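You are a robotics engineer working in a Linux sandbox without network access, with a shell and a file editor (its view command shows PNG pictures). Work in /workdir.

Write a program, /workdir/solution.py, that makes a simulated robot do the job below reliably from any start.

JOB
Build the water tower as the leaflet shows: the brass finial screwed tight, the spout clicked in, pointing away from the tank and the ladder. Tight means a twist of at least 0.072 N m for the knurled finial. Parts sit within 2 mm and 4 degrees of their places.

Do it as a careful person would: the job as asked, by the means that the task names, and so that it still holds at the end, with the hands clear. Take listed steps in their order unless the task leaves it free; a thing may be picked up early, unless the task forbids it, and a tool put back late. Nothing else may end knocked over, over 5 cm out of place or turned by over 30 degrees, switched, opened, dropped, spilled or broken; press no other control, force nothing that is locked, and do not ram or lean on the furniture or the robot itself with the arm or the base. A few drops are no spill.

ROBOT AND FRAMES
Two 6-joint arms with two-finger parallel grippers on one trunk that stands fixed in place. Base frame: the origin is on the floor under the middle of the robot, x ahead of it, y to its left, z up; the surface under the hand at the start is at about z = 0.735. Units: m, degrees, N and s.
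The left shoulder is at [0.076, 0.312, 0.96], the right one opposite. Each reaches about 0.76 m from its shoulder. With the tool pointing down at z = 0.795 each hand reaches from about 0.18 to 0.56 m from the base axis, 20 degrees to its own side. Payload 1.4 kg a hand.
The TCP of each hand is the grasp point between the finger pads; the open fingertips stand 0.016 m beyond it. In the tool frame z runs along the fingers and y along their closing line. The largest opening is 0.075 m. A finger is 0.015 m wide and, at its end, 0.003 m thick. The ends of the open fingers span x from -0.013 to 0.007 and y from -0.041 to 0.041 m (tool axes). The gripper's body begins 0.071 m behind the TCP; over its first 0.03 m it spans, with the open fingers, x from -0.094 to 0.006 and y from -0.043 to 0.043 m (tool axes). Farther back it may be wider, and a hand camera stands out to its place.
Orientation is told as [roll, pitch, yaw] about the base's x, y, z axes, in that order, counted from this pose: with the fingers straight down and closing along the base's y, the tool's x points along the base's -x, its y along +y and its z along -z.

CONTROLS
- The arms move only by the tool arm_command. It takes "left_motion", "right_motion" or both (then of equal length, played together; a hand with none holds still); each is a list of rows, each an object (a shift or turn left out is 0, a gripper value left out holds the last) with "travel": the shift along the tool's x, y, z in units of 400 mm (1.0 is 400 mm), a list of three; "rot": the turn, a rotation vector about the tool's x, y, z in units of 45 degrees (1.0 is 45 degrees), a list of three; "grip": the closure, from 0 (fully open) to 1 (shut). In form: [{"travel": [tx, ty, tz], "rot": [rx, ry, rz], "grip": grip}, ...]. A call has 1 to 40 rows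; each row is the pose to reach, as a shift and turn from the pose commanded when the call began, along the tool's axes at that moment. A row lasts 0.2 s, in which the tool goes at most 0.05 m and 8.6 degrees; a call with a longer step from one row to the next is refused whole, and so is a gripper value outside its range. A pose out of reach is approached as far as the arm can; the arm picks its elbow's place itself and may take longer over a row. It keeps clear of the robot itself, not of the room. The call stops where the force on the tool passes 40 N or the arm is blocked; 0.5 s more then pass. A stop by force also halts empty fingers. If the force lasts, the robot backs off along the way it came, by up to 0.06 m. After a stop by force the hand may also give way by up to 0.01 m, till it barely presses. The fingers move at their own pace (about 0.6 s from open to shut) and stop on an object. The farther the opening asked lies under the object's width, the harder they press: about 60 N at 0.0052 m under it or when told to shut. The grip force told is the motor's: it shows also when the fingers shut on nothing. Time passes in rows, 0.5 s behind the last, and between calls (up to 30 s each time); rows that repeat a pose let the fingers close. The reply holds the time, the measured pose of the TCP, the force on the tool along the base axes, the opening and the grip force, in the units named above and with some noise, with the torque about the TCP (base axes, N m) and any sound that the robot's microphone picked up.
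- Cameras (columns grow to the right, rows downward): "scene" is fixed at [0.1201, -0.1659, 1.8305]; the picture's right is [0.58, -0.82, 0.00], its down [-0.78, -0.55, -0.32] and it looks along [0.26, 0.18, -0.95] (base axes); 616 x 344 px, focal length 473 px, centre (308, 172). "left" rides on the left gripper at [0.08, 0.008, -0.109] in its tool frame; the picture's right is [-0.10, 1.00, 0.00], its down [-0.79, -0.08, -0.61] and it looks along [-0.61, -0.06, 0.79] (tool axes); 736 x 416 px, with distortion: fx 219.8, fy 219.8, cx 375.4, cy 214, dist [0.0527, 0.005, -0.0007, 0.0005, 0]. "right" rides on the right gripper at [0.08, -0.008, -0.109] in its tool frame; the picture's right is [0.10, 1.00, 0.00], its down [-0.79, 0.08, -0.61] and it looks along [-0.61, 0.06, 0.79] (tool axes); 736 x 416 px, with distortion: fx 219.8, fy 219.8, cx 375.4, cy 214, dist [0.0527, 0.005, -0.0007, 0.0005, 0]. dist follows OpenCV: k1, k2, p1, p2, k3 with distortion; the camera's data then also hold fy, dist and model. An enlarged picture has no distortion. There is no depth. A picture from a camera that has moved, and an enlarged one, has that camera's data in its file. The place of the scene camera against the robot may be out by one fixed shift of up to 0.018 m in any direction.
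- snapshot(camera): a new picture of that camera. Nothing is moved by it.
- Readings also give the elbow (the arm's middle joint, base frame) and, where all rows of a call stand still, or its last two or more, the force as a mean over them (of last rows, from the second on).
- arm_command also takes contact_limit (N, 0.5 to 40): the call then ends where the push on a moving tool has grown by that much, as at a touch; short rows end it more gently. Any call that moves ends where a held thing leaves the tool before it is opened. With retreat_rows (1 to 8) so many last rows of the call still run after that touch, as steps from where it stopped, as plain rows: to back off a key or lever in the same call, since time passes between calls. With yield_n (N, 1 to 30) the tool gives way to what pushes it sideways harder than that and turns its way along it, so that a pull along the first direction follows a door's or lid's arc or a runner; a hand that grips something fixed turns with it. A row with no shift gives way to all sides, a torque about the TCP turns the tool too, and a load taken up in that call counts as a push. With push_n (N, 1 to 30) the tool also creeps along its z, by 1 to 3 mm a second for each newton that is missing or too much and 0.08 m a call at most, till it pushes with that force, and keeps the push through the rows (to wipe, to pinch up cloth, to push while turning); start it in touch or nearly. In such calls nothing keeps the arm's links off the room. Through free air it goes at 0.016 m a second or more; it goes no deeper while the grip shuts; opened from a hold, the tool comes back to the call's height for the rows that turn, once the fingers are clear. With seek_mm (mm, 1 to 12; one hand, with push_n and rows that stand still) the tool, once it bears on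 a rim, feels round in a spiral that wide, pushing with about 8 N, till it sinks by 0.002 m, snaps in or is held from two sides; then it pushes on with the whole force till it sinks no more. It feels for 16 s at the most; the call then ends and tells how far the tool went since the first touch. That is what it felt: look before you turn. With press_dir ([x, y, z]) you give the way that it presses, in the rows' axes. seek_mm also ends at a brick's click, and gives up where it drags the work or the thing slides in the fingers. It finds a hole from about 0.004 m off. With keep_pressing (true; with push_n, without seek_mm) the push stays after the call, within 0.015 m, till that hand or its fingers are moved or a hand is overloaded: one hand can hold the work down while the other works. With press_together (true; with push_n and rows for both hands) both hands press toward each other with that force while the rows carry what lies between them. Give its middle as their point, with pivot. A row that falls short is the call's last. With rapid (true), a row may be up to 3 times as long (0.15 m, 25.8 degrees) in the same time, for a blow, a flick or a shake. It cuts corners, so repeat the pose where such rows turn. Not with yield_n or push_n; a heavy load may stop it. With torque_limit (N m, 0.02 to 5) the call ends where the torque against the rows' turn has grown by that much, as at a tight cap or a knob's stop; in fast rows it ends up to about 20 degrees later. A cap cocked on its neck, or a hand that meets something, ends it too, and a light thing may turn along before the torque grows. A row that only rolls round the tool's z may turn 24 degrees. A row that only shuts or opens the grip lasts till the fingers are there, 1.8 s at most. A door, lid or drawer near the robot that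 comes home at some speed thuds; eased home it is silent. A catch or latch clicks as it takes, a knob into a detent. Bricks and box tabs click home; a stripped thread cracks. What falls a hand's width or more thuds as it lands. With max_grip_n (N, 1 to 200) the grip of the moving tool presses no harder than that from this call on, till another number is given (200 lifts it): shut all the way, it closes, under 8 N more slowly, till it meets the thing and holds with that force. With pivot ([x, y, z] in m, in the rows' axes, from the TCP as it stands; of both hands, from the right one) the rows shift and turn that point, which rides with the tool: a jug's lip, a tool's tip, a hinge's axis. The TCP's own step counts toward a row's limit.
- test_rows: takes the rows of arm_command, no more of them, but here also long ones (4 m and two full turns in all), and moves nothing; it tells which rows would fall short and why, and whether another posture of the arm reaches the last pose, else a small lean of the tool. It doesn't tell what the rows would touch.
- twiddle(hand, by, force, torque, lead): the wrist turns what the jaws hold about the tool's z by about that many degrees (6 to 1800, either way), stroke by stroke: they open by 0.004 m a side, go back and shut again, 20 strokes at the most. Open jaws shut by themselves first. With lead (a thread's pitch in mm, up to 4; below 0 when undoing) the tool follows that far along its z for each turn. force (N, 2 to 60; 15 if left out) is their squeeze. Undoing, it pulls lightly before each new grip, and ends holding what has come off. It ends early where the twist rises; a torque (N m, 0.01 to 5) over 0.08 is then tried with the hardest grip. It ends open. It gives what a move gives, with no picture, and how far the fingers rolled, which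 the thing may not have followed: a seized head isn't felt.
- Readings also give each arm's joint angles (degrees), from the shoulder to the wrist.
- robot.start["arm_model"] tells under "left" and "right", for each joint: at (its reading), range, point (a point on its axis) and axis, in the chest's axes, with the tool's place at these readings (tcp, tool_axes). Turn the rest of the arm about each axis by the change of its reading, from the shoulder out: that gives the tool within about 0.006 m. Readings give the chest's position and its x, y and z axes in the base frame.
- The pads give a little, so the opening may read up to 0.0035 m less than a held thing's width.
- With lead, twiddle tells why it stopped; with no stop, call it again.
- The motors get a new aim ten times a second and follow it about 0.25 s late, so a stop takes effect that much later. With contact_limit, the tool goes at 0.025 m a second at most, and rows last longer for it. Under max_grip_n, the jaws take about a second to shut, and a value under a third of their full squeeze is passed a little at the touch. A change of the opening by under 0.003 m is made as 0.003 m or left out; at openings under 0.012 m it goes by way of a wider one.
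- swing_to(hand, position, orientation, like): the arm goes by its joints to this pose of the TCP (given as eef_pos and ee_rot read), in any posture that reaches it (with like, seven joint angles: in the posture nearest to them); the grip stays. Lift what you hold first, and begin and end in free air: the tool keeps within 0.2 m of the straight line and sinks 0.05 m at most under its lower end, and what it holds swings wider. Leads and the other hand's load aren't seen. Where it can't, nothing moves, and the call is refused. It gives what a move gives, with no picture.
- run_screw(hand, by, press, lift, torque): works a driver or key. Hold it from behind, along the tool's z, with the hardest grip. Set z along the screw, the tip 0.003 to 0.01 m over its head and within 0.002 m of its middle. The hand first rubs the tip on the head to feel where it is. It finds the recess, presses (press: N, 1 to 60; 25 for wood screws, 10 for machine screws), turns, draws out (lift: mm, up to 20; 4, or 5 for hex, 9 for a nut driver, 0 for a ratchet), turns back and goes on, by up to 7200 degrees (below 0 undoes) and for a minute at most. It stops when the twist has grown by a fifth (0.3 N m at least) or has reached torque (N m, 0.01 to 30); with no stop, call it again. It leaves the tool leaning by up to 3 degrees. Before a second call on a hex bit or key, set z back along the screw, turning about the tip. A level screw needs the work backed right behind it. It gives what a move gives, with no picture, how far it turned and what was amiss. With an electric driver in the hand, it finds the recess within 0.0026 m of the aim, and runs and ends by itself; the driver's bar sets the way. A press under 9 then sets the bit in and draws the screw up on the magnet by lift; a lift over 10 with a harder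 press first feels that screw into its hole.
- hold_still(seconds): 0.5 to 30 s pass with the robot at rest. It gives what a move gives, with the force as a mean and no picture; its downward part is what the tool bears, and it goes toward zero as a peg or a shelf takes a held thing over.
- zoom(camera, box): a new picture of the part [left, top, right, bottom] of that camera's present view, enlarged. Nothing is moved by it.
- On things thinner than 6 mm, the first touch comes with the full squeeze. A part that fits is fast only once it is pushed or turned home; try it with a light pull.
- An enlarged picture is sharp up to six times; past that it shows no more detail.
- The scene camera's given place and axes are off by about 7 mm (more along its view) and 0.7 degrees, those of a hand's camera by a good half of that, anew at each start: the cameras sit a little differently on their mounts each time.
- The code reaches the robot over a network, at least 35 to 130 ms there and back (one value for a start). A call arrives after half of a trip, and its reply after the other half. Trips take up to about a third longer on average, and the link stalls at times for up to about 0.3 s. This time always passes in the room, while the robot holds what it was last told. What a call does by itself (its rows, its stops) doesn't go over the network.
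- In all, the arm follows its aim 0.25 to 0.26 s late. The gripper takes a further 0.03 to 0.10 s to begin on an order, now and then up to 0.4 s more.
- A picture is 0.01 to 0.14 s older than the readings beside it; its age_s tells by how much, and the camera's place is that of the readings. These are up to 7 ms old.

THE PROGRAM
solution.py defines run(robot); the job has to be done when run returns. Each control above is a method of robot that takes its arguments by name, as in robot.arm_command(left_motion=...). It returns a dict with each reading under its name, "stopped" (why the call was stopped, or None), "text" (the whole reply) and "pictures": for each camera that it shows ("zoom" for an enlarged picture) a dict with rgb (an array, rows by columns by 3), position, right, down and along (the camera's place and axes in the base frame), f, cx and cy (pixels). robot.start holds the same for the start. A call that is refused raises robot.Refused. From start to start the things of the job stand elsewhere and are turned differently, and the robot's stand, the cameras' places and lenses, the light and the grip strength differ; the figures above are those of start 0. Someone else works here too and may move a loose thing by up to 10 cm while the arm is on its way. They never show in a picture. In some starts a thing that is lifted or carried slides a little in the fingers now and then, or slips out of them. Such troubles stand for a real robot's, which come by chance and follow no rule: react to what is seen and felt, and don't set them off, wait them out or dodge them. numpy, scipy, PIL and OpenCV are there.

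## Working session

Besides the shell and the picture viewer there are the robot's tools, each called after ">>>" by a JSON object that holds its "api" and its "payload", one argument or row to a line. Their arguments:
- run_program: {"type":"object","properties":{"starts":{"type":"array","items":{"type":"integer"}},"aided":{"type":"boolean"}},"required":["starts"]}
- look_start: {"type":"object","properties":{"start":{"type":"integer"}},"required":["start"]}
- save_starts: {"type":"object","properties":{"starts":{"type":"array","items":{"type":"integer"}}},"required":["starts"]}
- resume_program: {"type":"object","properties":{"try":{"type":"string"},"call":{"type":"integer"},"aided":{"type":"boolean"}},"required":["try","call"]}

Start 0 reads:
clock: 0.0
left_eef_pos: [0.2507, 0.4728, 0.9614]
left_ee_rot: [0.4, 0.3, 0.2]
left_wrist_force: [0.5, -0.2, -1.0]
left_wrist_torque: [0.0, -0.03, -0.01]
left_gripper_width: 0.075
left_grip_force: 0.0
left_joint angles: [-36.1, 4.4, 0.0, 104.3, 71.3, 90.5, -35.9]
left_elbow: [0.0929, 0.3238, 1.2232]
right_eef_pos: [0.3178, -0.1015, 0.9629]
right_ee_rot: [0.5, 0.0, 0.3]
right_wrist_force: [0.2, -0.7, 1.4]
right_wrist_torque: [0.01, -0.03, 0.0]
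right_gripper_width: 0.075
right_grip_force: 0.0
right_joint angles: [33.2, 19.6, 0.0, 85.4, 74.8, 89.6, 32.9]
right_elbow: [0.151, -0.2409, 1.2088]
chest position: [-0.0001, 0.0, 0.96]
chest axes: [[1.0, 0.0, 0.0], [0.0, 1.0, 0.0], [0.0, 0.0, 1.0]]
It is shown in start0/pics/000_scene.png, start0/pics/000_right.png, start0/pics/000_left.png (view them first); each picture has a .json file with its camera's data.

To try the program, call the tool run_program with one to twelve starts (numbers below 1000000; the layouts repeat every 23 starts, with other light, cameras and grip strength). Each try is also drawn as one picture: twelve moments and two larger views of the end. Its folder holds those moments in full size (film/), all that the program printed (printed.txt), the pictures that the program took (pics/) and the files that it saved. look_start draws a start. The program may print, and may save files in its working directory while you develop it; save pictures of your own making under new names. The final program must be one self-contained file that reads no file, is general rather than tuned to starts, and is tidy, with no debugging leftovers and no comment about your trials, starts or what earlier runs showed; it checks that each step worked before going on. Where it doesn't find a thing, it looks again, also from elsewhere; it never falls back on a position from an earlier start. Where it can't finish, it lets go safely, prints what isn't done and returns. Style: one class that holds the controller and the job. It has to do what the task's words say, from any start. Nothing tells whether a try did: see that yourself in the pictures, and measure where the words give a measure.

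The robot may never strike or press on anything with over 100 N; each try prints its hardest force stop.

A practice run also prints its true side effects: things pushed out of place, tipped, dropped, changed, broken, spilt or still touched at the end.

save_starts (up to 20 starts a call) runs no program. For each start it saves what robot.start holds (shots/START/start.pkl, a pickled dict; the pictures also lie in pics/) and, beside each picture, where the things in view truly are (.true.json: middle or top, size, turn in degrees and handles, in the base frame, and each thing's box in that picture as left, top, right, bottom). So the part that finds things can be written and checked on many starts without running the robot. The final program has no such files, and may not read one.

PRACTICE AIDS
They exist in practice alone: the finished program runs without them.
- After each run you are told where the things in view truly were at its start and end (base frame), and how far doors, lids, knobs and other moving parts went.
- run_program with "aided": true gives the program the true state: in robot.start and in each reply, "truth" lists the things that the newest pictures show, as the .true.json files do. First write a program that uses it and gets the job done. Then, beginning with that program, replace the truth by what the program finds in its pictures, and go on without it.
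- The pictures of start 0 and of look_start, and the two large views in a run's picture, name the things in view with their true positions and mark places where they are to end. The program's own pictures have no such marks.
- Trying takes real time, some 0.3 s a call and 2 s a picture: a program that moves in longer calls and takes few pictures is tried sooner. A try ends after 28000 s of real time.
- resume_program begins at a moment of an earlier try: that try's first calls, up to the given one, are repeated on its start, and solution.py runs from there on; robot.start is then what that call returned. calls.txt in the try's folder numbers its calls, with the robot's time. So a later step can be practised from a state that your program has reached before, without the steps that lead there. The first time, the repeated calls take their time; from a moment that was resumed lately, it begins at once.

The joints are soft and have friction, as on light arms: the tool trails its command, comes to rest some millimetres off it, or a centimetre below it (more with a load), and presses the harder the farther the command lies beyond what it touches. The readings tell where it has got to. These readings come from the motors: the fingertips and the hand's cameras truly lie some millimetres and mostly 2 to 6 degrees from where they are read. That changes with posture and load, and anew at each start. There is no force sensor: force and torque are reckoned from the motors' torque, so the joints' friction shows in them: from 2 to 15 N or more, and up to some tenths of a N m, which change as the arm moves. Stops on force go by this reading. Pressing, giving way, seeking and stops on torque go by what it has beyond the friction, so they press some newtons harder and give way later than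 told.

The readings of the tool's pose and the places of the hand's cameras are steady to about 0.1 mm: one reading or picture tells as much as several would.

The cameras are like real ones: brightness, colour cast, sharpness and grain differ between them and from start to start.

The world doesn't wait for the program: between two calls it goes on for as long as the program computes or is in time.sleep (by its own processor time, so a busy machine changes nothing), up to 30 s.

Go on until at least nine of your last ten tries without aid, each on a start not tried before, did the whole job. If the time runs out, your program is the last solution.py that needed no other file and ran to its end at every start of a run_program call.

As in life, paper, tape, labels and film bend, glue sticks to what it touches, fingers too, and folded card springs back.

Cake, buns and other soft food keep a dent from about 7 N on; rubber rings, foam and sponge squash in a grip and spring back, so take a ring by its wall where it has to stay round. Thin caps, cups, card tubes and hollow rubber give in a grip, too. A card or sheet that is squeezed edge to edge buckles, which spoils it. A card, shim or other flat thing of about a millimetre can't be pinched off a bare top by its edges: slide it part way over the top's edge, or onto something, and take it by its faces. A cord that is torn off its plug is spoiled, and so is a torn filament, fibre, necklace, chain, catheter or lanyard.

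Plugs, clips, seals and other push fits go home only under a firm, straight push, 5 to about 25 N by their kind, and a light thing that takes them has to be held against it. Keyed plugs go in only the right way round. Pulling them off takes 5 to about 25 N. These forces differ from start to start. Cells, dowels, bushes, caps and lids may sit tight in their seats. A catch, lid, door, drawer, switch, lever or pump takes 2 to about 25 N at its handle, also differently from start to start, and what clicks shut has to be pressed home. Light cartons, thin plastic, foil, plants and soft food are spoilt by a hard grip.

```bash
cd /workdir; ls -laR . | head -50; cat start0/pics/*.json; nproc; free -g; python3 -V; pip list 2>/dev/null
```

```text
.:
total 16
drwxr-xr-x  4 agent agent 4096 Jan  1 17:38 .
drwxr-xr-x 22 root  root  4096 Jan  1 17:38 ..
drwxr-xr-x  2 agent agent 4096 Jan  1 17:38 pics
drwxr-xr-x  3 agent agent 4096 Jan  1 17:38 start0

./pics:
total 8
drwxr-xr-x 2 agent agent 4096 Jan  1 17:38 .
drwxr-xr-x 4 agent agent 4096 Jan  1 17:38 ..

./start0:
total 12
drwxr-xr-x 3 agent agent 4096 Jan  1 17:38 .
drwxr-xr-x 4 agent agent 4096 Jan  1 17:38 ..
drwxr-xr-x 2 agent agent 4096 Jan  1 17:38 pics

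./start0/pics:
total 1164
drwxr-xr-x 2 agent agent   4096 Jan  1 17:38 .
drwxr-xr-x 3 agent agent   4096 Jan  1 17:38 ..
-rw-r--r-- 1 agent agent    274 Jan  1  1970 000_left.json
-rw-r--r-- 1 agent agent 394601 Jan  1  1970 000_left.png
-rw-r--r-- 1 agent agent    275 Jan  1  1970 000_right.json
-rw-r--r-- 1 agent agent 425740 Jan  1  1970 000_right.png
-rw-r--r-- 1 agent agent    198 Jan  1  1970 000_scene.json
-rw-r--r-- 1 agent agent 348055 Jan  1  1970 000_scene.png
{"position": [0.171, 0.4802, 1.071], "right": [0.0952, 0.9954, 0.0084], "down": [0.7901, -0.0807, 0.6076], "along": [0.6055, -0.0511, -0.7942], "f": 219.8, "cx": 375.4, "cy": 214.0, "fy": 219.8, "dist": [0.0527, 0.005, -0.0007, 0.0005, 0], "model": "radial", "age_s": 0.032}{"position": [0.2376, -0.1109, 1.0722], "right": [-0.1012, 0.9949, 0.0099], "down": [0.7871, 0.074, 0.6124], "along": [0.6085, 0.0698, -0.7904], "f": 219.8, "cx": 375.4, "cy": 214.0, "fy": 219.8, "dist": [0.0527, 0.005, -0.0007, 0.0005, 0], "model": "radial", "age_s": 0.017}{"position": [0.1201, -0.1659, 1.8305], "right": [0.5768, -0.8169, 0.0], "down": [-0.775, -0.5472, -0.3162], "along": [0.2583, 0.1824, -0.9487], "f": 472.6, "cx": 308.0, "cy": 172.0, "age_s": 0.113}2
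               total        used        free      shared  buff/cache   available
Mem:               3           0           3           0           0           3
Swap:              0           0           0
Python 3.13.15
```

View /workdir/start0/pics/000_scene.png

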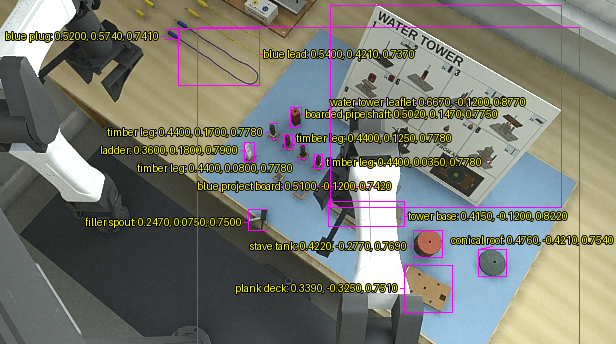

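View /workdir/start0/pics/000_right.png

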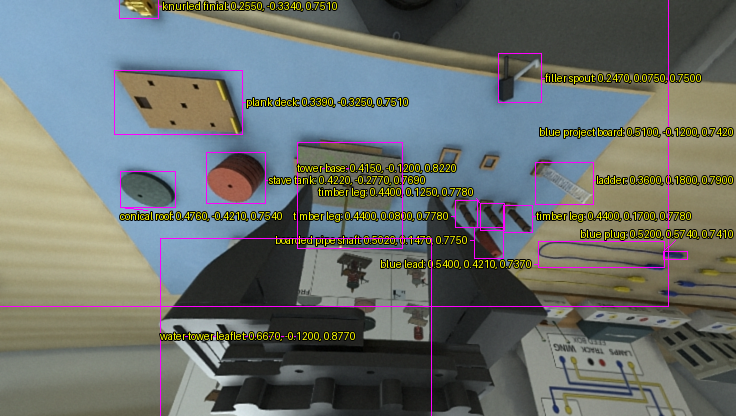

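View /workdir/start0/pics/000_left.png

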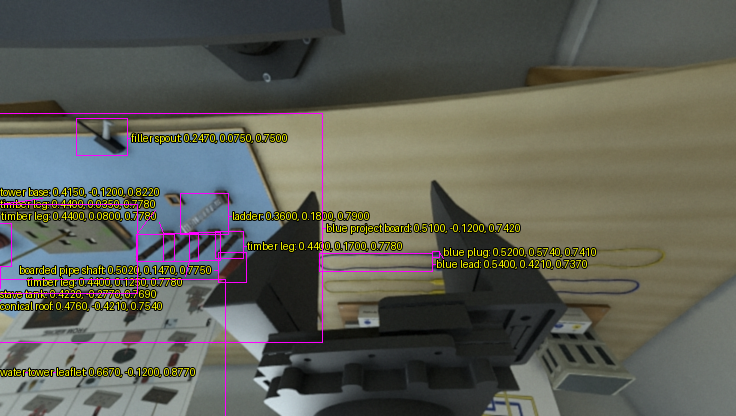

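>>> {"api": "save_starts", "payload": {
  "starts": [0,1,2,3,4,5,6,7,8,9,10,11,12,13,14,15,16,17,18,19]
}}

```text
shots/0: start.pkl, pics/000_scene.true.json, pics/000_right.true.json, pics/000_left.true.json
shots/1: start.pkl, pics/000_scene.true.json, pics/000_right.true.json, pics/000_left.true.json
shots/2: start.pkl, pics/000_scene.true.json, pics/000_right.true.json, pics/000_left.true.json
shots/3: start.pkl, pics/000_scene.true.json, pics/000_right.true.json, pics/000_left.true.json
shots/4: start.pkl, pics/000_scene.true.json, pics/000_right.true.json, pics/000_left.true.json
shots/5: start.pkl, pics/000_scene.true.json, pics/000_right.true.json, pics/000_left.true.json
shots/6: start.pkl, pics/000_scene.true.json, pics/000_right.true.json, pics/000_left.true.json
shots/7: start.pkl, pics/000_scene.true.json, pics/000_right.true.json, pics/000_left.true.json
shots/8: start.pkl, pics/000_scene.true.json, pics/000_right.true.json, pics/000_left.true.json
shots/9: start.pkl, pics/000_scene.true.json, pics/000_right.true.json, pics/000_left.true.json
shots/10: start.pkl, pics/000_scene.true.json, pics/000_right.true.json, pics/000_left.true.json
shots/11: start.pkl, pics/000_scene.true.json, pics/000_right.true.json, pics/000_left.true.json
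shots/12: start.pkl, pics/000_scene.true.json, pics/000_right.true.json, pics/000_left.true.json
shots/13: start.pkl, pics/000_scene.true.json, pics/000_right.true.json, pics/000_left.true.json
shots/14: start.pkl, pics/000_scene.true.json, pics/000_right.true.json, pics/000_left.true.json
shots/15: start.pkl, pics/000_scene.true.json, pics/000_right.true.json, pics/000_left.true.json
shots/16: start.pkl, pics/000_scene.true.json, pics/000_right.true.json, pics/000_left.true.json
shots/17: start.pkl, pics/000_scene.true.json, pics/000_right.true.json, pics/000_left.true.json
shots/18: start.pkl, pics/000_scene.true.json, pics/000_right.true.json, pics/000_left.true.json
shots/19: start.pkl, pics/000_scene.true.json, pics/000_right.true.json, pics/000_left.true.json
```

```bash
cd /workdir; ls -R shots | head -30; cat shots/0/pics/*scene*.true.json; python3 -c "
import cv2, numpy, scipy, PIL; print(cv2.__version__, numpy.__version__, scipy.__version__, PIL.__version__)"
```

```text
shots:
0
1
10
11
12
13
14
15
16
17
18
19
2
3
4
5
6
7
8
9

shots/0:
pics
start.pkl

shots/0/pics:
000_left.json
000_left.png
000_left.true.json
{"time_s": 0.0, "things": [{"name": "boarded pipe shaft", "centre": [0.502, 0.147, 0.775], "size": [0.018, 0.018, 0.062], "yaw": -24.0, "tilt": 0, "foot_top_z": [0.744, 0.806], "box": [290, 107, 301, 127]}, {"name": "timber leg", "centre": [0.44, 0.17, 0.778], "size": [0.013, 0.013, 0.068], "yaw": -90.0, "tilt": 0, "foot_top_z": [0.744, 0.812], "box": [269, 123, 277, 138]}, {"name": "timber leg", "centre": [0.44, 0.125, 0.778], "size": [0.013, 0.013, 0.068], "yaw": -90.0, "tilt": 0, "foot_top_z": [0.744, 0.812], "box": [284, 134, 292, 148]}, {"name": "timber leg", "centre": [0.44, 0.08, 0.778], "size": [0.013, 0.013, 0.068], "yaw": -90.0, "tilt": 0, "foot_top_z":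 [0.744, 0.812], "box": [299, 144, 307, 158]}, {"name": "timber leg", "centre": [0.44, 0.035, 0.778], "size": [0.013, 0.013, 0.068], "yaw": -90.0, "tilt": 0, "foot_top_z": [0.744, 0.812], "box": [314, 154, 322, 168]}, {"name": "plank deck", "centre": [0.339, -0.325, 0.751], "size": [0.106, 0.058, 0.014], "yaw": 97.0, "tilt": 0, "foot_top_z": [0.744, 0.758], "box": [404, 265, 452, 312]}, {"name": "stave tank", "centre": [0.422, -0.277, 0.769], "size": [0.054, 0.054, 0.05], "yaw": -109.0, "tilt": 0, "foot_top_z": [0.744, 0.794], "box": [413, 230, 442, 257]}, {"name": "conical roof", "centre": [0.476, -0.421, 0.754], "size": [0.059, 0.059, 0.02], "yaw": 127.0, "tilt": 0, "foot_top_z": [0.744, 0.764], "box": [478, 249, 506, 276]}, {"name": "ladder", "centre": [0.36, 0.18, 0.79], "size": [0.008, 0.016, 0.092], "yaw": -90.0, "tilt": 0, "foot_top_z": [0.744, 0.836], "box": [244, 142, 254, 161]}, {"name": "knurled finial", "centre": [0.255, -0.334, 0.751], "size": [0.015, 0.015, 0.025], "yaw": 12.0, "tilt": 90, "foot_top_z": [0.741, 0.761]}, {"name": "filler spout", "centre": [0.247, 0.075, 0.75], "size": [0.042, 0.012, 0.047], "yaw": -61.0, "tilt": 90, "foot_top_z": [0.744, 0.756], "box": [248, 209, 267, 230]}, {"name": "tower base", "centre": [0.415, -0.12, 0.822], "size": [0.15, 0.096, 0.156], "yaw": -90.0, "tilt": 0, "foot_top_z": [0.744, 0.899], "box": [328, 201, 404, 226]}, {"name": "blue project board", "centre": [0.51, -0.12, 0.742], "size": [0.76, 0.52, 0.015], "yaw": -90.0, "tilt": 0, "foot_top_z": [0.735, 0.75], "box": [197, 27, 579, 344]}, {"name": "blue plug", "centre": [0.52, 0.574, 0.741], "size": [0.013, 0.011, 0.049], "yaw": 180.0, "tilt": 90, "foot_top_z": [0.735, 0.746], "box": [165, 29, 179, 39]}, {"name": "blue lead", "centre": [0.54, 0.421, 0.737], "corners":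 [[0.52, 0.551, 0.741], [0.526, 0.308, 0.737], [0.557, 0.311, 0.737], [0.56, 0.551, 0.741]], "top_z": 0.741, "box": [178, 28, 259, 85]}, {"name": "water tower leaflet", "centre": [0.667, -0.12, 0.877], "size": [0.42, 0.193, 0.265], "yaw": -90.0, "tilt": 0, "foot_top_z": [0.744, 1.009], "box": [330, 5, 561, 207]}]}4.12.0 2.3.5 1.16.1 12.3.0
```

```bash
cd /workdir; python3 -c "
import pickle
s=pickle.load(open('shots/0/start.pkl','rb'))
for k,v in s.items():
    if k!='pictures': print(k, v)
for k,v in s['pictures'].items(): print(k, {a:(b if a!='rgb' else b.shape) for a,b in v.items()})
"
python3 - <<'E'
import cv2, numpy as np
ims=[cv2.imread(f'/workdir/shots/{i}/pics/000_scene.png') for i in range(20)]
print([i.shape for i in ims])
E
```

```text
stopped None
text clock: 0.0
left_eef_pos: [0.2507, 0.4728, 0.9614]
left_ee_rot: [0.4, 0.3, 0.2]
left_wrist_force: [0.5, -0.2, -1.0]
left_wrist_torque: [0.0, -0.03, -0.01]
left_gripper_width: 0.075
left_grip_force: 0.0
left_joint angles: [-36.1, 4.4, 0.0, 104.3, 71.3, 90.5, -35.9]
left_elbow: [0.0929, 0.3238, 1.2232]
right_eef_pos: [0.3178, -0.1015, 0.9629]
right_ee_rot: [0.5, 0.0, 0.3]
right_wrist_force: [0.2, -0.7, 1.4]
right_wrist_torque: [0.01, -0.03, 0.0]
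right_gripper_width: 0.075
right_grip_force: 0.0
right_joint angles: [33.2, 19.6, 0.0, 85.4, 74.8, 89.6, 32.9]
right_elbow: [0.151, -0.2409, 1.2088]
chest position: [-0.0001, 0.0, 0.96]
chest axes: [[1.0, 0.0, 0.0], [0.0, 1.0, 0.0], [0.0, 0.0, 1.0]]
clock 0.0
left_eef_pos [0.2507, 0.4728, 0.9614]
left_ee_rot [0.4, 0.3, 0.2]
left_wrist_force [0.5, -0.2, -1.0]
left_wrist_torque [0.0, -0.03, -0.01]
left_gripper_width 0.075
left_grip_force 0.0
left_joint angles [-36.1, 4.4, 0.0, 104.3, 71.3, 90.5, -35.9]
left_elbow [0.0929, 0.3238, 1.2232]
right_eef_pos [0.3178, -0.1015, 0.9629]
right_ee_rot [0.5, 0.0, 0.3]
right_wrist_force [0.2, -0.7, 1.4]
right_wrist_torque [0.01, -0.03, 0.0]
right_gripper_width 0.075
right_grip_force 0.0
right_joint angles [33.2, 19.6, 0.0, 85.4, 74.8, 89.6, 32.9]
right_elbow [0.151, -0.2409, 1.2088]
chest position [-0.0001, 0.0, 0.96]
chest axes [[1.0, 0.0, 0.0], [0.0, 1.0, 0.0], [0.0, 0.0, 1.0]]
arm_model {'left': {'at': [-36.09, 4.39, 0.0, 104.31, 71.27, 90.49, -35.9], 'range': [[-148.0, 173.0], [-88.0, 118.0], [0.0, 0.0], [2.0, 175.0], [-88.0, 88.0], [2.0, 178.0], [-118.0, 118.0]], 'point': [[0.06, 0.3, -0.0409], [0.0762, 0.3118, 0.0], [0.0762, 0.3118, 0.0], [0.0925, 0.3237, 0.2632], [0.2956, 0.4717, 0.2415], [0.3275, 0.495, 0.1675], [0.2954, 0.472, 0.1322]], 'axis': [[0.0, 0.0, -1.0], [-0.589, 0.8081, 0.0], [0.0, 0.0, 0.0], [-0.589, 0.8081, 0.0], [-0.589, 0.8081, 0.0], [0.8081, 0.589, 0.0004], [0.0047, -0.0071, 1.0]], 'slides': [False, False, False, False, False, False, False], 'tcp': [0.2508, 0.4728, 0.0014], 'tool_axes': [[-1.0, -0.0034, 0.0046], [-0.0033, 1.0, 0.0071], [-0.0047, 0.0071, -1.0]]}, 'right': {'at': [33.21, 19.56, 0.0, 85.43, 74.78, 89.58, 32.95], 'range': [[-148.0, 173.0], [-88.0, 118.0], [0.0, 0.0], [2.0, 175.0], [-88.0, 88.0], [2.0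, 178.0], [-118.0, 118.0]], 'point': [[0.06, -0.3, -0.0409], [0.0767, -0.289, 0.0], [0.0767, -0.289, 0.0], [0.1507, -0.2406, 0.2488], [0.3617, -0.1025, 0.2434], [0.395, -0.0807, 0.1695], [0.3619, -0.1021, 0.1341]], 'axis': [[0.0, 0.0, 1.0], [-0.5476, 0.8367, 0.0], [0.0, 0.0, 0.0], [-0.5476, 0.8367, 0.0], [-0.5476, 0.8367, 0.0], [-0.8367, -0.5476, -0.0041], [-0.0005, 0.0083, -1.0]], 'slides': [False, False, False, False, False, False, False], 'tcp': [0.3179, -0.1012, 0.0031], 'tool_axes': [[-1.0, -0.0045, 0.0005], [-0.0045, 1.0, 0.0083], [-0.0005, 0.0083, -1.0]]}}
scene {'position': array([ 0.1201, -0.1659,  1.8305]), 'right': array([ 0.5768, -0.8169,  0.    ]), 'down': array([-0.775 , -0.5472, -0.3162]), 'along': array([ 0.2583,  0.1824, -0.9487]), 'f': 472.6, 'cx': 308.0, 'cy': 172.0, 'age_s': 0.113, 'rgb': (344, 616, 3)}
right {'position': array([ 0.2376, -0.1109,  1.0722]), 'right': array([-0.1012,  0.9949,  0.0099]), 'down': array([0.7871, 0.074 , 0.6124]), 'along': array([ 0.6085,  0.0698, -0.7904]), 'f': 219.8, 'cx': 375.4, 'cy': 214.0, 'fy': 219.8, 'dist': array([ 0.0527,  0.005 , -0.0007,  0.0005,  0.    ]), 'model': 'radial', 'age_s': 0.017, 'rgb': (416, 736, 3)}
left {'position': array([0.171 , 0.4802, 1.071 ]), 'right': array([0.0952, 0.9954, 0.0084]), 'down': array([ 0.7901, -0.0807,  0.6076]), 'along': array([ 0.6055, -0.0511, -0.7942]), 'f': 219.8, 'cx': 375.4, 'cy': 214.0, 'fy': 219.8, 'dist': array([ 0.0527,  0.005 , -0.0007,  0.0005,  0.    ]), 'model': 'radial', 'age_s': 0.032, 'rgb': (416, 736, 3)}
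[(344, 616, 3), (344, 616, 3), (344, 616, 3), (344, 616, 3), (344, 616, 3), (344, 616, 3), (344, 616, 3), (344, 616, 3), (344, 616, 3), (344, 616, 3), (344, 616, 3), (344, 616, 3), (344, 616, 3), (344, 616, 3), (344, 616, 3), (344, 616, 3), (344, 616, 3), (344, 616, 3), (344, 616, 3), (344, 616, 3)]
```

>>> {"api": "save_starts", "payload": {
  "starts": [20,21,22,23,24,25,46]
}}

```text
shots/20: start.pkl, pics/000_scene.true.json, pics/000_right.true.json, pics/000_left.true.json
shots/21: start.pkl, pics/000_scene.true.json, pics/000_right.true.json, pics/000_left.true.json
shots/22: start.pkl, pics/000_scene.true.json, pics/000_right.true.json, pics/000_left.true.json
shots/23: start.pkl, pics/000_scene.true.json, pics/000_right.true.json, pics/000_left.true.json
shots/24: start.pkl, pics/000_scene.true.json, pics/000_right.true.json, pics/000_left.true.json
shots/25: start.pkl, pics/000_scene.true.json, pics/000_right.true.json, pics/000_left.true.json
shots/46: start.pkl, pics/000_scene.true.json, pics/000_right.true.json, pics/000_left.true.json
```

```bash
cd /workdir; mkdir -p view; python3 - <<'E'
import cv2, numpy as np
ims=[cv2.imread(f'/workdir/shots/{i}/pics/000_scene.png') for i in range(24)]
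for k in range(2):
    rows=[np.hstack(ims[k*12+r*3:k*12+r*3+3]) for r in range(4)]
    cv2.imwrite(f'view/scenes{k}.png', np.vstack(rows))
import json,pickle
for i in list(range(26))+[46]:
    t={}
    for c in ('scene','left','right'):
        for th in json.load(open(f'shots/{i}/pics/000_{c}.true.json'))['things']:
            if 'centre' in th: t[(th['name'],tuple(th['centre']))]=th
    s=pickle.load(open(f'shots/{i}/start.pkl','rb'))
    print('== ',i, s['left_eef_pos'], s['right_eef_pos'], s['chest position'], np.round(s['pictures']['scene']['position'],3), s['pictures']['scene']['f'], s['pictures']['left']['f'])
    if i<6 or i in(23,46):
      for (n,c),th in sorted(t.items()):
        print('   ',n,c,th['size'],th['yaw'],th['tilt'],th['foot_top_z'])
E
```

```text
==  0 [0.2507, 0.4728, 0.9614] [0.3178, -0.1015, 0.9629] [-0.0001, 0.0, 0.96] [ 0.12  -0.166  1.83 ] 472.6 219.8Traceback (most recent call last):
  File "<stdin>", line 16, in <module>
KeyError: 'size'
```

View /workdir/view/scenes0.png

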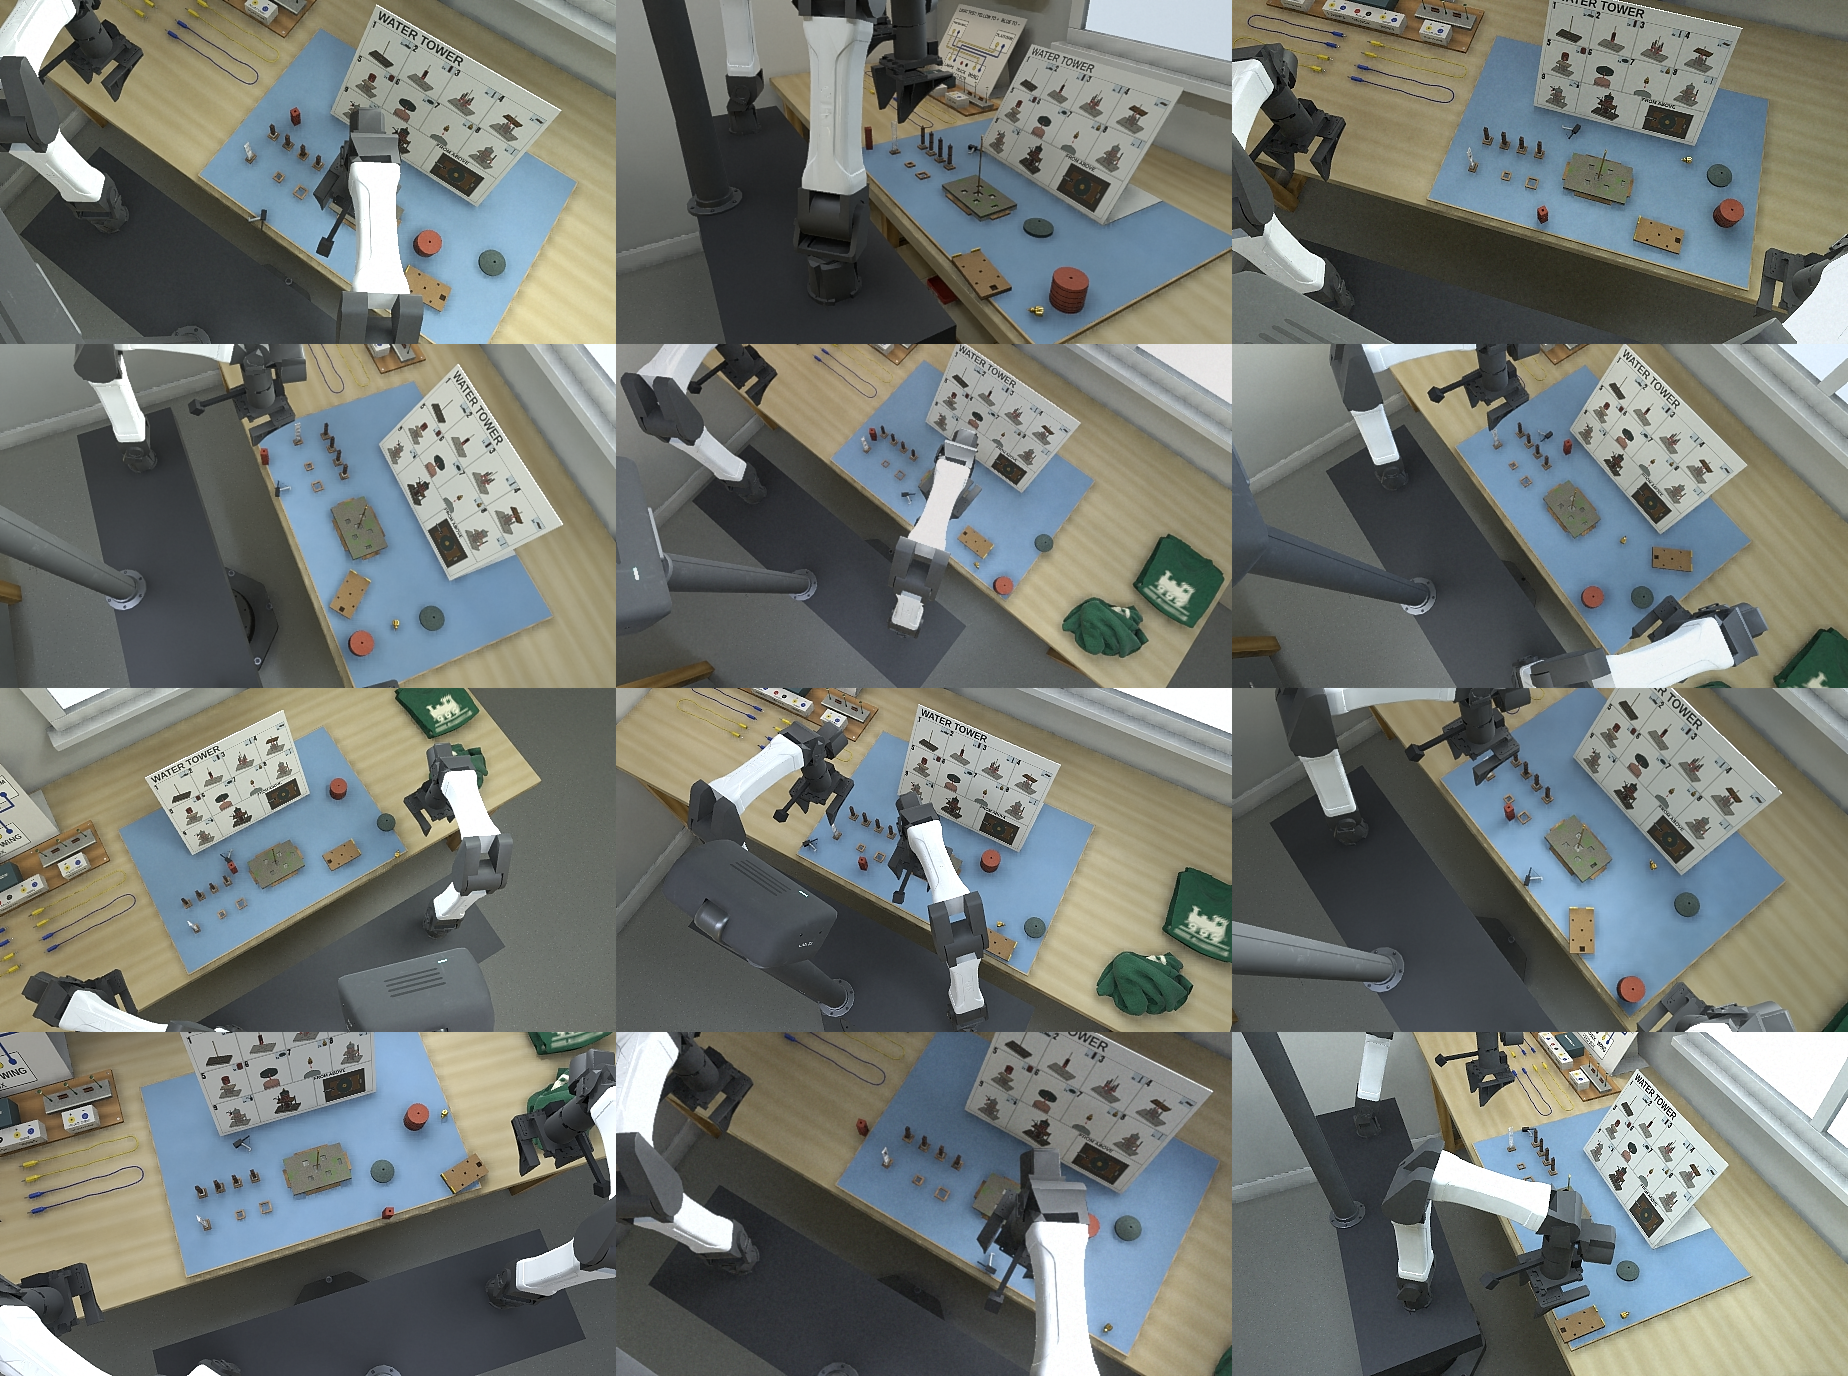

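```bash
cd /workdir; python3 - <<'E'
import json,pickle, numpy as np
names=['tower base','boarded pipe shaft','plank deck','stave tank','conical roof','knurled finial','filler spout','ladder']
for i in list(range(26))+[46]:
    t={}
    for c in ('scene','left','right'):
        for th in json.load(open(f'shots/{i}/pics/000_{c}.true.json'))['things']:
            if 'centre' in th and 'size' in th: t[(th['name'],tuple(th['centre']))]=th
    s=pickle.load(open(f'shots/{i}/start.pkl','rb'))
    print('== ',i, s['left_eef_pos'], s['right_eef_pos'], s['chest position'], np.round(s['pictures']['scene']['position'],2), s['pictures']['scene']['f'], s['pictures']['left']['f'])
    out=[]
    for nm in names:
      for (n,c),th in sorted(t.items()):
        if n==nm: out.append(f"{n.split()[-1]} {c[0]:.3f},{c[1]:.3f},{c[2]:.3f} y{th['yaw']:.0f} t{th['tilt']}")
    print('    ',' | '.join(out))
E
```

```text
==  0 [0.2507, 0.4728, 0.9614] [0.3178, -0.1015, 0.9629] [-0.0001, 0.0, 0.96] [ 0.12 -0.17  1.83] 472.6 219.8
     base 0.415,-0.120,0.822 y-90 t0 | shaft 0.502,0.147,0.775 y-24 t0 | deck 0.339,-0.325,0.751 y97 t0 | tank 0.422,-0.277,0.769 y-109 t0 | roof 0.476,-0.421,0.754 y127 t0 | finial 0.255,-0.334,0.751 y12 t90 | spout 0.247,0.075,0.750 y-61 t90 | ladder 0.360,0.180,0.790 y-90 t0
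==  1 [0.2802, 0.1842, 1.0239] [0.2664, -0.063, 0.9922] [0.0, 0.0001, 0.9601] [-0.05 -0.74  1.26] 448.3 219.8
     base 0.465,-0.070,0.822 y-90 t0 | shaft 0.361,0.288,0.775 y162 t0 | deck 0.321,-0.276,0.751 y84 t0 | tank 0.404,-0.395,0.769 y-15 t0 | roof 0.502,-0.223,0.754 y-141 t0 | finial 0.341,-0.389,0.751 y137 t90 | spout 0.592,0.128,0.750 y20 t90 | ladder 0.410,0.230,0.790 y-90 t0
==  2 [0.2703, 0.4478, 0.9552] [0.2487, -0.476, 0.9621] [-0.0, 0.0001, 0.9602] [ 0.03 -0.13  1.78] 472.6 219.8
     shaft 0.380,-0.020,0.775 y-45 t0 | deck 0.417,-0.286,0.751 y88 t0 | tank 0.506,-0.426,0.769 y150 t0 | roof 0.607,-0.400,0.754 y136 t0 | finial 0.624,-0.314,0.751 y103 t90 | spout 0.627,-0.017,0.750 y-109 t90 | ladder 0.460,0.180,0.790 y-90 t0
==  3 [0.3216, 0.2281, 0.9629] [0.2921, -0.4122, 0.9619] [0.0001, 0.0001, 0.96] [ 0.26 -0.29  1.74] 407.4 219.8
     base 0.515,-0.020,0.822 y-90 t0 | shaft 0.353,0.251,0.775 y65 t0 | deck 0.426,-0.171,0.751 y38 t0 | tank 0.400,-0.287,0.769 y-9 t0 | roof 0.587,-0.295,0.754 y-105 t0 | finial 0.497,-0.279,0.751 y-115 t90 | spout 0.370,0.155,0.750 y156 t90 | ladder 0.460,0.280,0.790 y-90 t0
==  4 [0.2666, 0.4583, 0.9816] [0.3549, -0.1731, 0.9631] [-0.0, 0.0, 0.96] [ 0.14 -0.3   1.85] 340.0 219.8
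     base 0.465,-0.120,0.822 y-90 t0 | shaft 0.458,0.188,0.775 y-54 t0 | deck 0.390,-0.310,0.751 y-90 t0 | tank 0.330,-0.459,0.769 y-76 t0 | roof 0.528,-0.485,0.754 y83 t0 | finial 0.331,-0.362,0.751 y-119 t90 | spout 0.364,-0.048,0.750 y43 t90 | ladder 0.410,0.180,0.790 y-90 t0
==  5 [0.3204, 0.2311, 1.003] [0.2913, -0.4096, 0.9582] [-0.0, -0.0001, 0.9598] [ 0.14 -0.26  1.75] 362.0 219.8
     base 0.415,-0.020,0.822 y-90 t0 | shaft 0.518,0.135,0.775 y-101 t0 | deck 0.548,-0.301,0.751 y-43 t0 | tank 0.302,-0.251,0.769 y-53 t0 | roof 0.414,-0.331,0.754 y-51 t0 | finial 0.478,-0.179,0.751 y22 t90 | spout 0.495,0.226,0.750 y-85 t90 | ladder 0.360,0.280,0.790 y-90 t0
==  6 [0.2349, 0.4894, 1.0261] [0.2803, -0.4298, 0.9611] [0.0002, -0.0001, 0.9599] [0.05 0.12 2.14] 472.6 219.8
     shaft 0.512,0.101,0.775 y5 t0 | deck 0.390,-0.210,0.751 y-90 t0 | tank 0.580,-0.311,0.769 y-160 t0 | roof 0.413,-0.389,0.754 y58 t0 | finial 0.308,-0.363,0.751 y-42 t90 | spout 0.564,0.092,0.750 y113 t90 | ladder 0.410,0.280,0.790 y-90 t0
==  7 [0.3055, 0.2498, 0.9952] [0.2704, -0.0383, 0.963] [0.0001, -0.0001, 0.96] [-0.07 -0.26  2.04] 472.6 219.8
     base 0.415,-0.020,0.822 y-90 t0 | shaft 0.310,0.153,0.775 y16 t0 | deck 0.288,-0.283,0.751 y-90 t0 | tank 0.495,-0.168,0.769 y-121 t0 | roof 0.381,-0.363,0.754 y-70 t0 | finial 0.344,-0.277,0.751 y-67 t90 | spout 0.294,0.327,0.750 y55 t90 | ladder 0.360,0.280,0.790 y-90 t0
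==  8 [0.3336, 0.2121, 0.9627] [0.2793, -0.43, 0.9604] [-0.0, -0.0, 0.9599] [ 0.18 -0.24  1.73] 417.9 219.8
     base 0.465,-0.020,0.822 y-90 t0 | shaft 0.383,0.153,0.775 y89 t0 | deck 0.342,-0.183,0.751 y51 t0 | tank 0.341,-0.350,0.769 y3 t0 | roof 0.581,-0.291,0.754 y116 t0 | finial 0.583,-0.165,0.751 y69 t90 | spout 0.332,-0.014,0.750 y127 t90 | ladder 0.410,0.280,0.790 y-90 t0
==  9 [0.2437, 0.481, 1.0216] [0.2739, -0.4395, 0.9603] [0.0, -0.0001, 0.96] [0.17 0.09 1.82] 443.7 219.8
     shaft 0.303,-0.146,0.775 y-19 t0 | deck 0.346,-0.369,0.751 y105 t0 | tank 0.516,-0.297,0.769 y0 t0 | roof 0.412,-0.175,0.754 y-122 t0 | finial 0.506,-0.373,0.751 y129 t90 | spout 0.578,0.135,0.750 y20 t90 | ladder 0.410,0.280,0.790 y-90 t0
==  10 [0.2585, 0.4673, 0.984] [0.3001, -0.1465, 0.9991] [0.0002, 0.0, 0.96] [ 0.17 -0.07  1.82] 472.6 219.8
     base 0.465,-0.120,0.822 y-90 t0 | shaft 0.450,0.272,0.766 y-169 t0 | deck 0.349,-0.300,0.751 y58 t0 | tank 0.500,-0.285,0.769 y-90 t0 | roof 0.556,-0.377,0.754 y158 t0 | finial 0.328,-0.431,0.751 y162 t90 | spout 0.329,-0.141,0.750 y179 t90 | ladder 0.410,0.180,0.790 y-90 t0
==  11 [0.3744, 0.207, 0.9629] [0.2681, -0.4539, 0.9619] [0.0, -0.0, 0.9601] [ 0.1  -0.87  1.8 ] 472.6 219.8
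     base 0.515,-0.120,0.822 y-90 t0 | shaft 0.390,-0.040,0.775 y66 t0 | deck 0.395,-0.450,0.751 y1 t0 | tank 0.558,-0.266,0.769 y69 t0 | roof 0.576,-0.364,0.754 y77 t0 | finial 0.510,-0.471,0.751 y6 t90 | spout 0.542,0.229,0.750 y74 t90 | ladder 0.460,0.180,0.790 y-90 t0
==  12 [0.2505, 0.4737, 0.9616] [0.3124, -0.1175, 0.9632] [-0.0001, 0.0001, 0.9601] [-0.02 -0.25  2.14] 472.6 219.8
     base 0.465,-0.120,0.822 y-90 t0 | shaft 0.384,0.255,0.775 y33 t0 | deck 0.335,-0.465,0.751 y116 t0 | tank 0.502,-0.346,0.769 y113 t0 | roof 0.548,-0.437,0.754 y38 t0 | finial 0.314,-0.367,0.751 y-79 t90 | spout 0.351,0.052,0.750 y148 t90 | ladder 0.410,0.180,0.790 y-90 t0
==  13 [0.2445, 0.4815, 1.0064] [0.3116, -0.1198, 0.9634] [0.0002, 0.0001, 0.96] [ 0.03 -0.72  1.18] 458.8 219.8
     base 0.465,-0.020,0.822 y-90 t0 | shaft 0.546,0.016,0.775 y76 t0 | deck 0.390,-0.326,0.751 y-3 t0 | tank 0.495,-0.244,0.769 y28 t0 | roof 0.316,-0.193,0.754 y-119 t0 | finial 0.484,-0.352,0.751 y-150 t90 | spout 0.304,-0.064,0.750 y-120 t90 | ladder 0.410,0.280,0.790 y-90 t0
==  14 [0.233, 0.4931, 0.9635] [0.2703, -0.047, 1.0073] [0.0001, -0.0002, 0.96] [ 0.13 -0.05  1.81] 342.5 219.8
     base 0.465,-0.020,0.822 y-90 t0 | shaft 0.325,0.043,0.775 y30 t0 | deck 0.359,-0.218,0.751 y-170 t0 | tank 0.328,-0.349,0.769 y41 t0 | roof 0.557,-0.265,0.754 y-58 t0 | finial 0.443,-0.225,0.751 y-137 t90 | spout 0.377,0.146,0.750 y6 t90 | ladder 0.410,0.280,0.790 y-90 t0
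==  15 [0.2344, 0.4892, 1.027] [0.2841, -0.4324, 0.9627] [-0.0, 0.0001, 0.9601] [0.08 0.21 1.8 ] 415.3 219.8
     shaft 0.571,-0.095,0.775 y-58 t0 | deck 0.450,-0.386,0.751 y-100 t0 | tank 0.351,-0.168,0.769 y61 t0 | roof 0.596,-0.312,0.754 y72 t0 | finial 0.316,-0.328,0.751 y101 t90 | spout 0.456,0.117,0.750 y95 t90 | ladder 0.410,0.280,0.790 y-90 t0
==  16 [0.2866, 0.1707, 1.0296] [0.2494, -0.1091, 1.0222] [-0.0001, 0.0001, 0.96] [-0.1  -0.23  2.04] 472.6 219.8
     base 0.415,-0.070,0.822 y-90 t0 | shaft 0.303,0.044,0.775 y-148 t0 | deck 0.377,-0.438,0.751 y159 t0 | tank 0.421,-0.278,0.769 y41 t0 | roof 0.296,-0.234,0.754 y-122 t0 | finial 0.399,-0.218,0.751 y97 t90 | spout 0.328,-0.061,0.750 y34 t90 | ladder 0.360,0.230,0.790 y-90 t0
==  17 [0.2641, 0.4618, 0.9879] [0.3093, -0.1257, 0.9632] [0.0001, 0.0, 0.96] [ 0.21 -0.19  1.83] 472.6 219.8
     base 0.515,-0.070,0.822 y-90 t0 | shaft 0.504,-0.171,0.775 y148 t0 | deck 0.411,-0.298,0.751 y-157 t0 | tank 0.545,-0.337,0.769 y-26 t0 | roof 0.574,-0.430,0.754 y116 t0 | finial 0.442,-0.430,0.751 y138 t90 | spout 0.615,0.063,0.750 y-145 t90 | ladder 0.460,0.230,0.790 y-90 t0
==  18 [0.301, 0.2927, 0.9628] [0.2982, -0.3988, 0.9606] [-0.0001, -0.0, 0.9602] [ 0.18 -0.11  1.8 ] 456.9 219.8
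     base 0.465,-0.020,0.822 y-90 t0 | shaft 0.317,0.155,0.775 y-156 t0 | deck 0.322,-0.189,0.751 y98 t0 | tank 0.458,-0.193,0.769 y-15 t0 | roof 0.544,-0.345,0.754 y-117 t0 | finial 0.413,-0.361,0.751 y-98 t90 | spout 0.423,0.333,0.750 y-145 t90 | ladder 0.410,0.280,0.790 y-90 t0
==  19 [0.2736, 0.4447, 0.9617] [0.3096, -0.1288, 0.9629] [-0.0001, -0.0001, 0.96] [-0.21 -0.98  1.56] 472.6 219.8
     base 0.465,-0.120,0.822 y-90 t0 | shaft 0.364,-0.197,0.775 y140 t0 | deck 0.386,-0.335,0.751 y2 t0 | tank 0.550,-0.312,0.769 y25 t0 | roof 0.527,-0.434,0.754 y-9 t0 | finial 0.397,-0.451,0.751 y-44 t90 | spout 0.535,-0.014,0.750 y92 t90 | ladder 0.410,0.180,0.790 y-90 t0
==  20 [0.3039, 0.1376, 0.963] [0.255, -0.0968, 1.0223] [-0.0001, -0.0001, 0.96] [-0.11 -0.21  2.05] 472.6 219.8
     base 0.415,-0.120,0.822 y-90 t0 | shaft 0.257,0.005,0.775 y-76 t0 | deck 0.303,-0.449,0.751 y103 t0 | tank 0.433,-0.305,0.769 y161 t0 | roof 0.408,-0.446,0.754 y138 t0 | finial 0.504,-0.454,0.751 y-101 t90 | spout 0.283,0.040,0.750 y-2 t90 | ladder 0.360,0.180,0.790 y-90 t0
==  21 [0.2614, 0.4638, 0.9623] [0.3137, -0.1174, 0.963] [0.0001, 0.0, 0.9599] [ 0.13 -0.82  1.29] 451.2 219.8
     base 0.465,-0.070,0.822 y-90 t0 | shaft 0.389,-0.171,0.775 y128 t0 | deck 0.341,-0.335,0.751 y58 t0 | tank 0.491,-0.282,0.769 y168 t0 | roof 0.541,-0.396,0.754 y29 t0 | finial 0.534,-0.225,0.751 y123 t90 | spout 0.378,0.048,0.750 y-60 t90 | ladder 0.410,0.230,0.790 y-90 t0
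==  22 [0.342, 0.2004, 0.9629] [0.2665, -0.0655, 1.0159] [0.0001, -0.0, 0.9602] [-0.13 -1.51  1.41] 472.6 219.8
     base 0.465,-0.070,0.822 y-90 t0 | shaft 0.444,0.113,0.775 y150 t0 | deck 0.330,-0.371,0.751 y-84 t0 | tank 0.473,-0.265,0.769 y-4 t0 | roof 0.362,-0.231,0.754 y106 t0 | finial 0.463,-0.403,0.751 y47 t90 | spout 0.495,0.029,0.749 y-90 t90 | ladder 0.410,0.230,0.790 y-90 t0
==  23 [0.3373, 0.208, 0.9627] [0.3247, -0.0829, 0.9627] [0.0, -0.0, 0.96] [ 0.17 -0.17  1.75] 472.6 219.8
     base 0.415,-0.120,0.822 y-90 t0 | shaft 0.502,0.147,0.775 y-24 t0 | deck 0.339,-0.325,0.751 y97 t0 | tank 0.422,-0.277,0.769 y-109 t0 | roof 0.476,-0.421,0.754 y127 t0 | finial 0.255,-0.334,0.751 y12 t90 | spout 0.247,0.075,0.750 y-61 t90 | ladder 0.360,0.180,0.790 y-90 t0
==  24 [0.2926, 0.5577, 0.9621] [0.2801, -0.4306, 0.9602] [-0.0001, 0.0001, 0.9601] [ 0.01 -0.05  1.79] 472.6 219.8
     shaft 0.361,0.288,0.775 y162 t0 | deck 0.321,-0.276,0.751 y84 t0 | tank 0.404,-0.395,0.769 y-15 t0 | roof 0.502,-0.223,0.754 y-141 t0 | finial 0.341,-0.389,0.751 y137 t90 | spout 0.592,0.128,0.750 y20 t90 | ladder 0.410,0.230,0.790 y-90 t0
==  25 [0.2704, 0.448, 0.9576] [0.2486, -0.4764, 1.0042] [-0.0003, -0.0, 0.9601] [0.2  0.59 1.61] 324.2 219.8
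     shaft 0.380,-0.020,0.775 y-45 t0 | deck 0.417,-0.286,0.751 y88 t0 | tank 0.506,-0.426,0.769 y150 t0 | roof 0.607,-0.400,0.754 y136 t0 | finial 0.623,-0.314,0.751 y103 t90 | spout 0.627,-0.017,0.750 y-109 t90 | ladder 0.460,0.180,0.790 y-90 t0
==  46 [0.3141, 0.1181, 0.9625] [0.3105, -0.127, 0.9633] [-0.0001, 0.0, 0.9601] [ 0.08 -0.32  1.69] 452.7 219.8
     base 0.415,-0.120,0.822 y-90 t0 | shaft 0.502,0.147,0.775 y-24 t0 | deck 0.339,-0.325,0.751 y97 t0 | tank 0.422,-0.277,0.769 y-109 t0 | roof 0.476,-0.421,0.754 y127 t0 | finial 0.255,-0.334,0.751 y12 t90 | spout 0.247,0.075,0.750 y-61 t90 | ladder 0.360,0.180,0.790 y-90 t0
```

```bash
cd /workdir; cat > solution.py <<'E'
import numpy as np
def run(robot):
    r = robot.zoom(camera="scene", box=[300,0,540,150])
    for b in ([310,0,420,62],[400,0,510,62],[305,45,415,107],[400,60,510,122],[305,80,415,142], [400,85,510,147],[330,140,410,210]):
        r = robot.zoom(camera="scene", box=b)
    print(r["text"]); print({k:(v if k!='rgb' else v.shape) for k,v in r["pictures"]["zoom"].items()})
E
```

```text
(no output)
```

>>> {"api": "run_program", "payload": {
  "starts": [2]
}}

```text
start 2: the program ran to its end; ended at 1 s after 8 calls; force stops 0; side effects: none; picture: runs/003_start2/film.png
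truly, at the start (base frame, m): boarded pipe shaft middle [0.38, -0.02, 0.775], turned -45.0 degrees; timber leg middle [0.54, 0.17, 0.778], turned -90.0 degrees; timber leg middle [0.54, 0.125, 0.778], turned -90.0 degrees; timber leg middle [0.54, 0.08, 0.778], turned -90.0 degrees; timber leg middle [0.54, 0.035, 0.778], turned -90.0 degrees; plank deck middle [0.417, -0.286, 0.751], turned 88.0 degrees; stave tank middle [0.506, -0.426, 0.769], turned 150.0 degrees; conical roof middle [0.607, -0.4, 0.754], turned 136.0 degrees; ladder middle [0.46, 0.18, 0.79], turned -90.0 degrees; knurled finial middle [0.624, -0.314, 0.751], turned 103.0 degrees; filler spout middle [0.627, -0.017, 0.75], turned -109.0 degrees; blue lead middle [0.64, 0.422, 0.737]; green club t-shirt middle [0.484, -0.78, 0.765], its own corners (two of the hem, then the upper outer ends) [[0.406, -0.759, 0.737], [0.473, -0.809, 0.74], [0.471, -0.866, 0.736], [0.429, -0.691, 0.736]], the middle of its top edge [0.582, -0.805, 0.744], 18% lying open; blue plug middle [0.62, 0.575, 0.741], turned -180.0 degrees
truly, at the end (base frame, m): boarded pipe shaft middle [0.38, -0.02, 0.775], turned -45.0 degrees; timber leg middle [0.54, 0.17, 0.778], turned -90.0 degrees; timber leg middle [0.54, 0.125, 0.778], turned -90.0 degrees; timber leg middle [0.54, 0.08, 0.778], turned -90.0 degrees; timber leg middle [0.54, 0.035, 0.778], turned -90.0 degrees; plank deck middle [0.417, -0.286, 0.751], turned 88.0 degrees; stave tank middle [0.506, -0.426, 0.769], turned 150.0 degrees; conical roof middle [0.607, -0.4, 0.754], turned 136.0 degrees; ladder middle [0.46, 0.18, 0.79], turned -90.0 degrees; knurled finial middle [0.624, -0.314, 0.751], turned 103.0 degrees; filler spout middle [0.627,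 -0.017, 0.75], turned -109.0 degrees; blue lead middle [0.64, 0.422, 0.737]; green club t-shirt middle [0.484, -0.78, 0.765], its own corners (two of the hem, then the upper outer ends) [[0.406, -0.759, 0.737], [0.473, -0.809, 0.74], [0.471, -0.866, 0.736], [0.429, -0.691, 0.736]], the middle of its top edge [0.582, -0.805, 0.744], 18% lying open; blue plug middle [0.62, 0.575, 0.741], turned -180.0 degrees
4.91 times; it has an f, cx and cy of its own
{'position': array([ 0.0319, -0.1289,  1.7828]), 'right': array([ 0.2844, -0.9587,  0.    ]), 'down': array([-0.8757, -0.2598, -0.4069]), 'along': array([ 0.3901,  0.1157, -0.9135]), 'f': 2322.3, 'cx': 3.3, 'cy': 157.3, 'age_s': 0.017, 'rgb': (344, 616, 3)}
```

```bash
cd /workdir; ls -R runs/003_start2; cat runs/003_start2/calls.txt; cat runs/003_start2/printed.txt; python3 - <<'E'
import cv2, glob, numpy as np
fs=sorted(glob.glob('/workdir/runs/003_start2/pics/*zoom*.png'))
ims=[cv2.imread(f) for f in fs]; print([i.shape for i in ims])
ims=[cv2.copyMakeBorder(i,0,344-i.shape[0],0,616-i.shape[1],0) for i in ims]
cv2.imwrite('view/a.png', np.vstack([np.hstack(ims[1:3]),np.hstack(ims[3:5]),np.hstack(ims[5:7])]))
E
```

```text
runs/003_start2:
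calls.txt
film
film.png
pics
printed.txt
solution.py

runs/003_start2/film:
00_0s.png
01_0s.png
02_0s.png
03_0s.png
04_0s.png
05_0s.png
06_1s.png
07_1s.png
08_1s.png
09_1s.png
10_1s.png
11_1s.png

runs/003_start2/pics:
000_left.json
000_left.png
000_right.json
000_right.png
000_scene.json
000_scene.png
001_zoom.json
001_zoom.png
002_zoom.json
002_zoom.png
003_zoom.json
003_zoom.png
004_zoom.json
004_zoom.png
005_zoom.json
005_zoom.png
006_zoom.json
006_zoom.png
007_zoom.json
007_zoom.png
008_zoom.json
008_zoom.png
1 0.1 s zoom
2 0.3 s zoom
3 0.4 s zoom
4 0.5 s zoom
5 0.7 s zoom
6 0.8 s zoom
7 0.9 s zoom
8 1.1 s zoom
4.91 times; it has an f, cx and cy of its own
{'position': array([ 0.0319, -0.1289,  1.7828]), 'right': array([ 0.2844, -0.9587,  0.    ]), 'down': array([-0.8757, -0.2598, -0.4069]), 'along': array([ 0.3901,  0.1157, -0.9135]), 'f': 2322.3, 'cx': 3.3, 'cy': 157.3, 'age_s': 0.017, 'rgb': (344, 616, 3)}
[(344, 616, 3), (344, 616, 3), (344, 616, 3), (344, 616, 3), (344, 616, 3), (344, 616, 3), (344, 616, 3), (344, 616, 3)]
```

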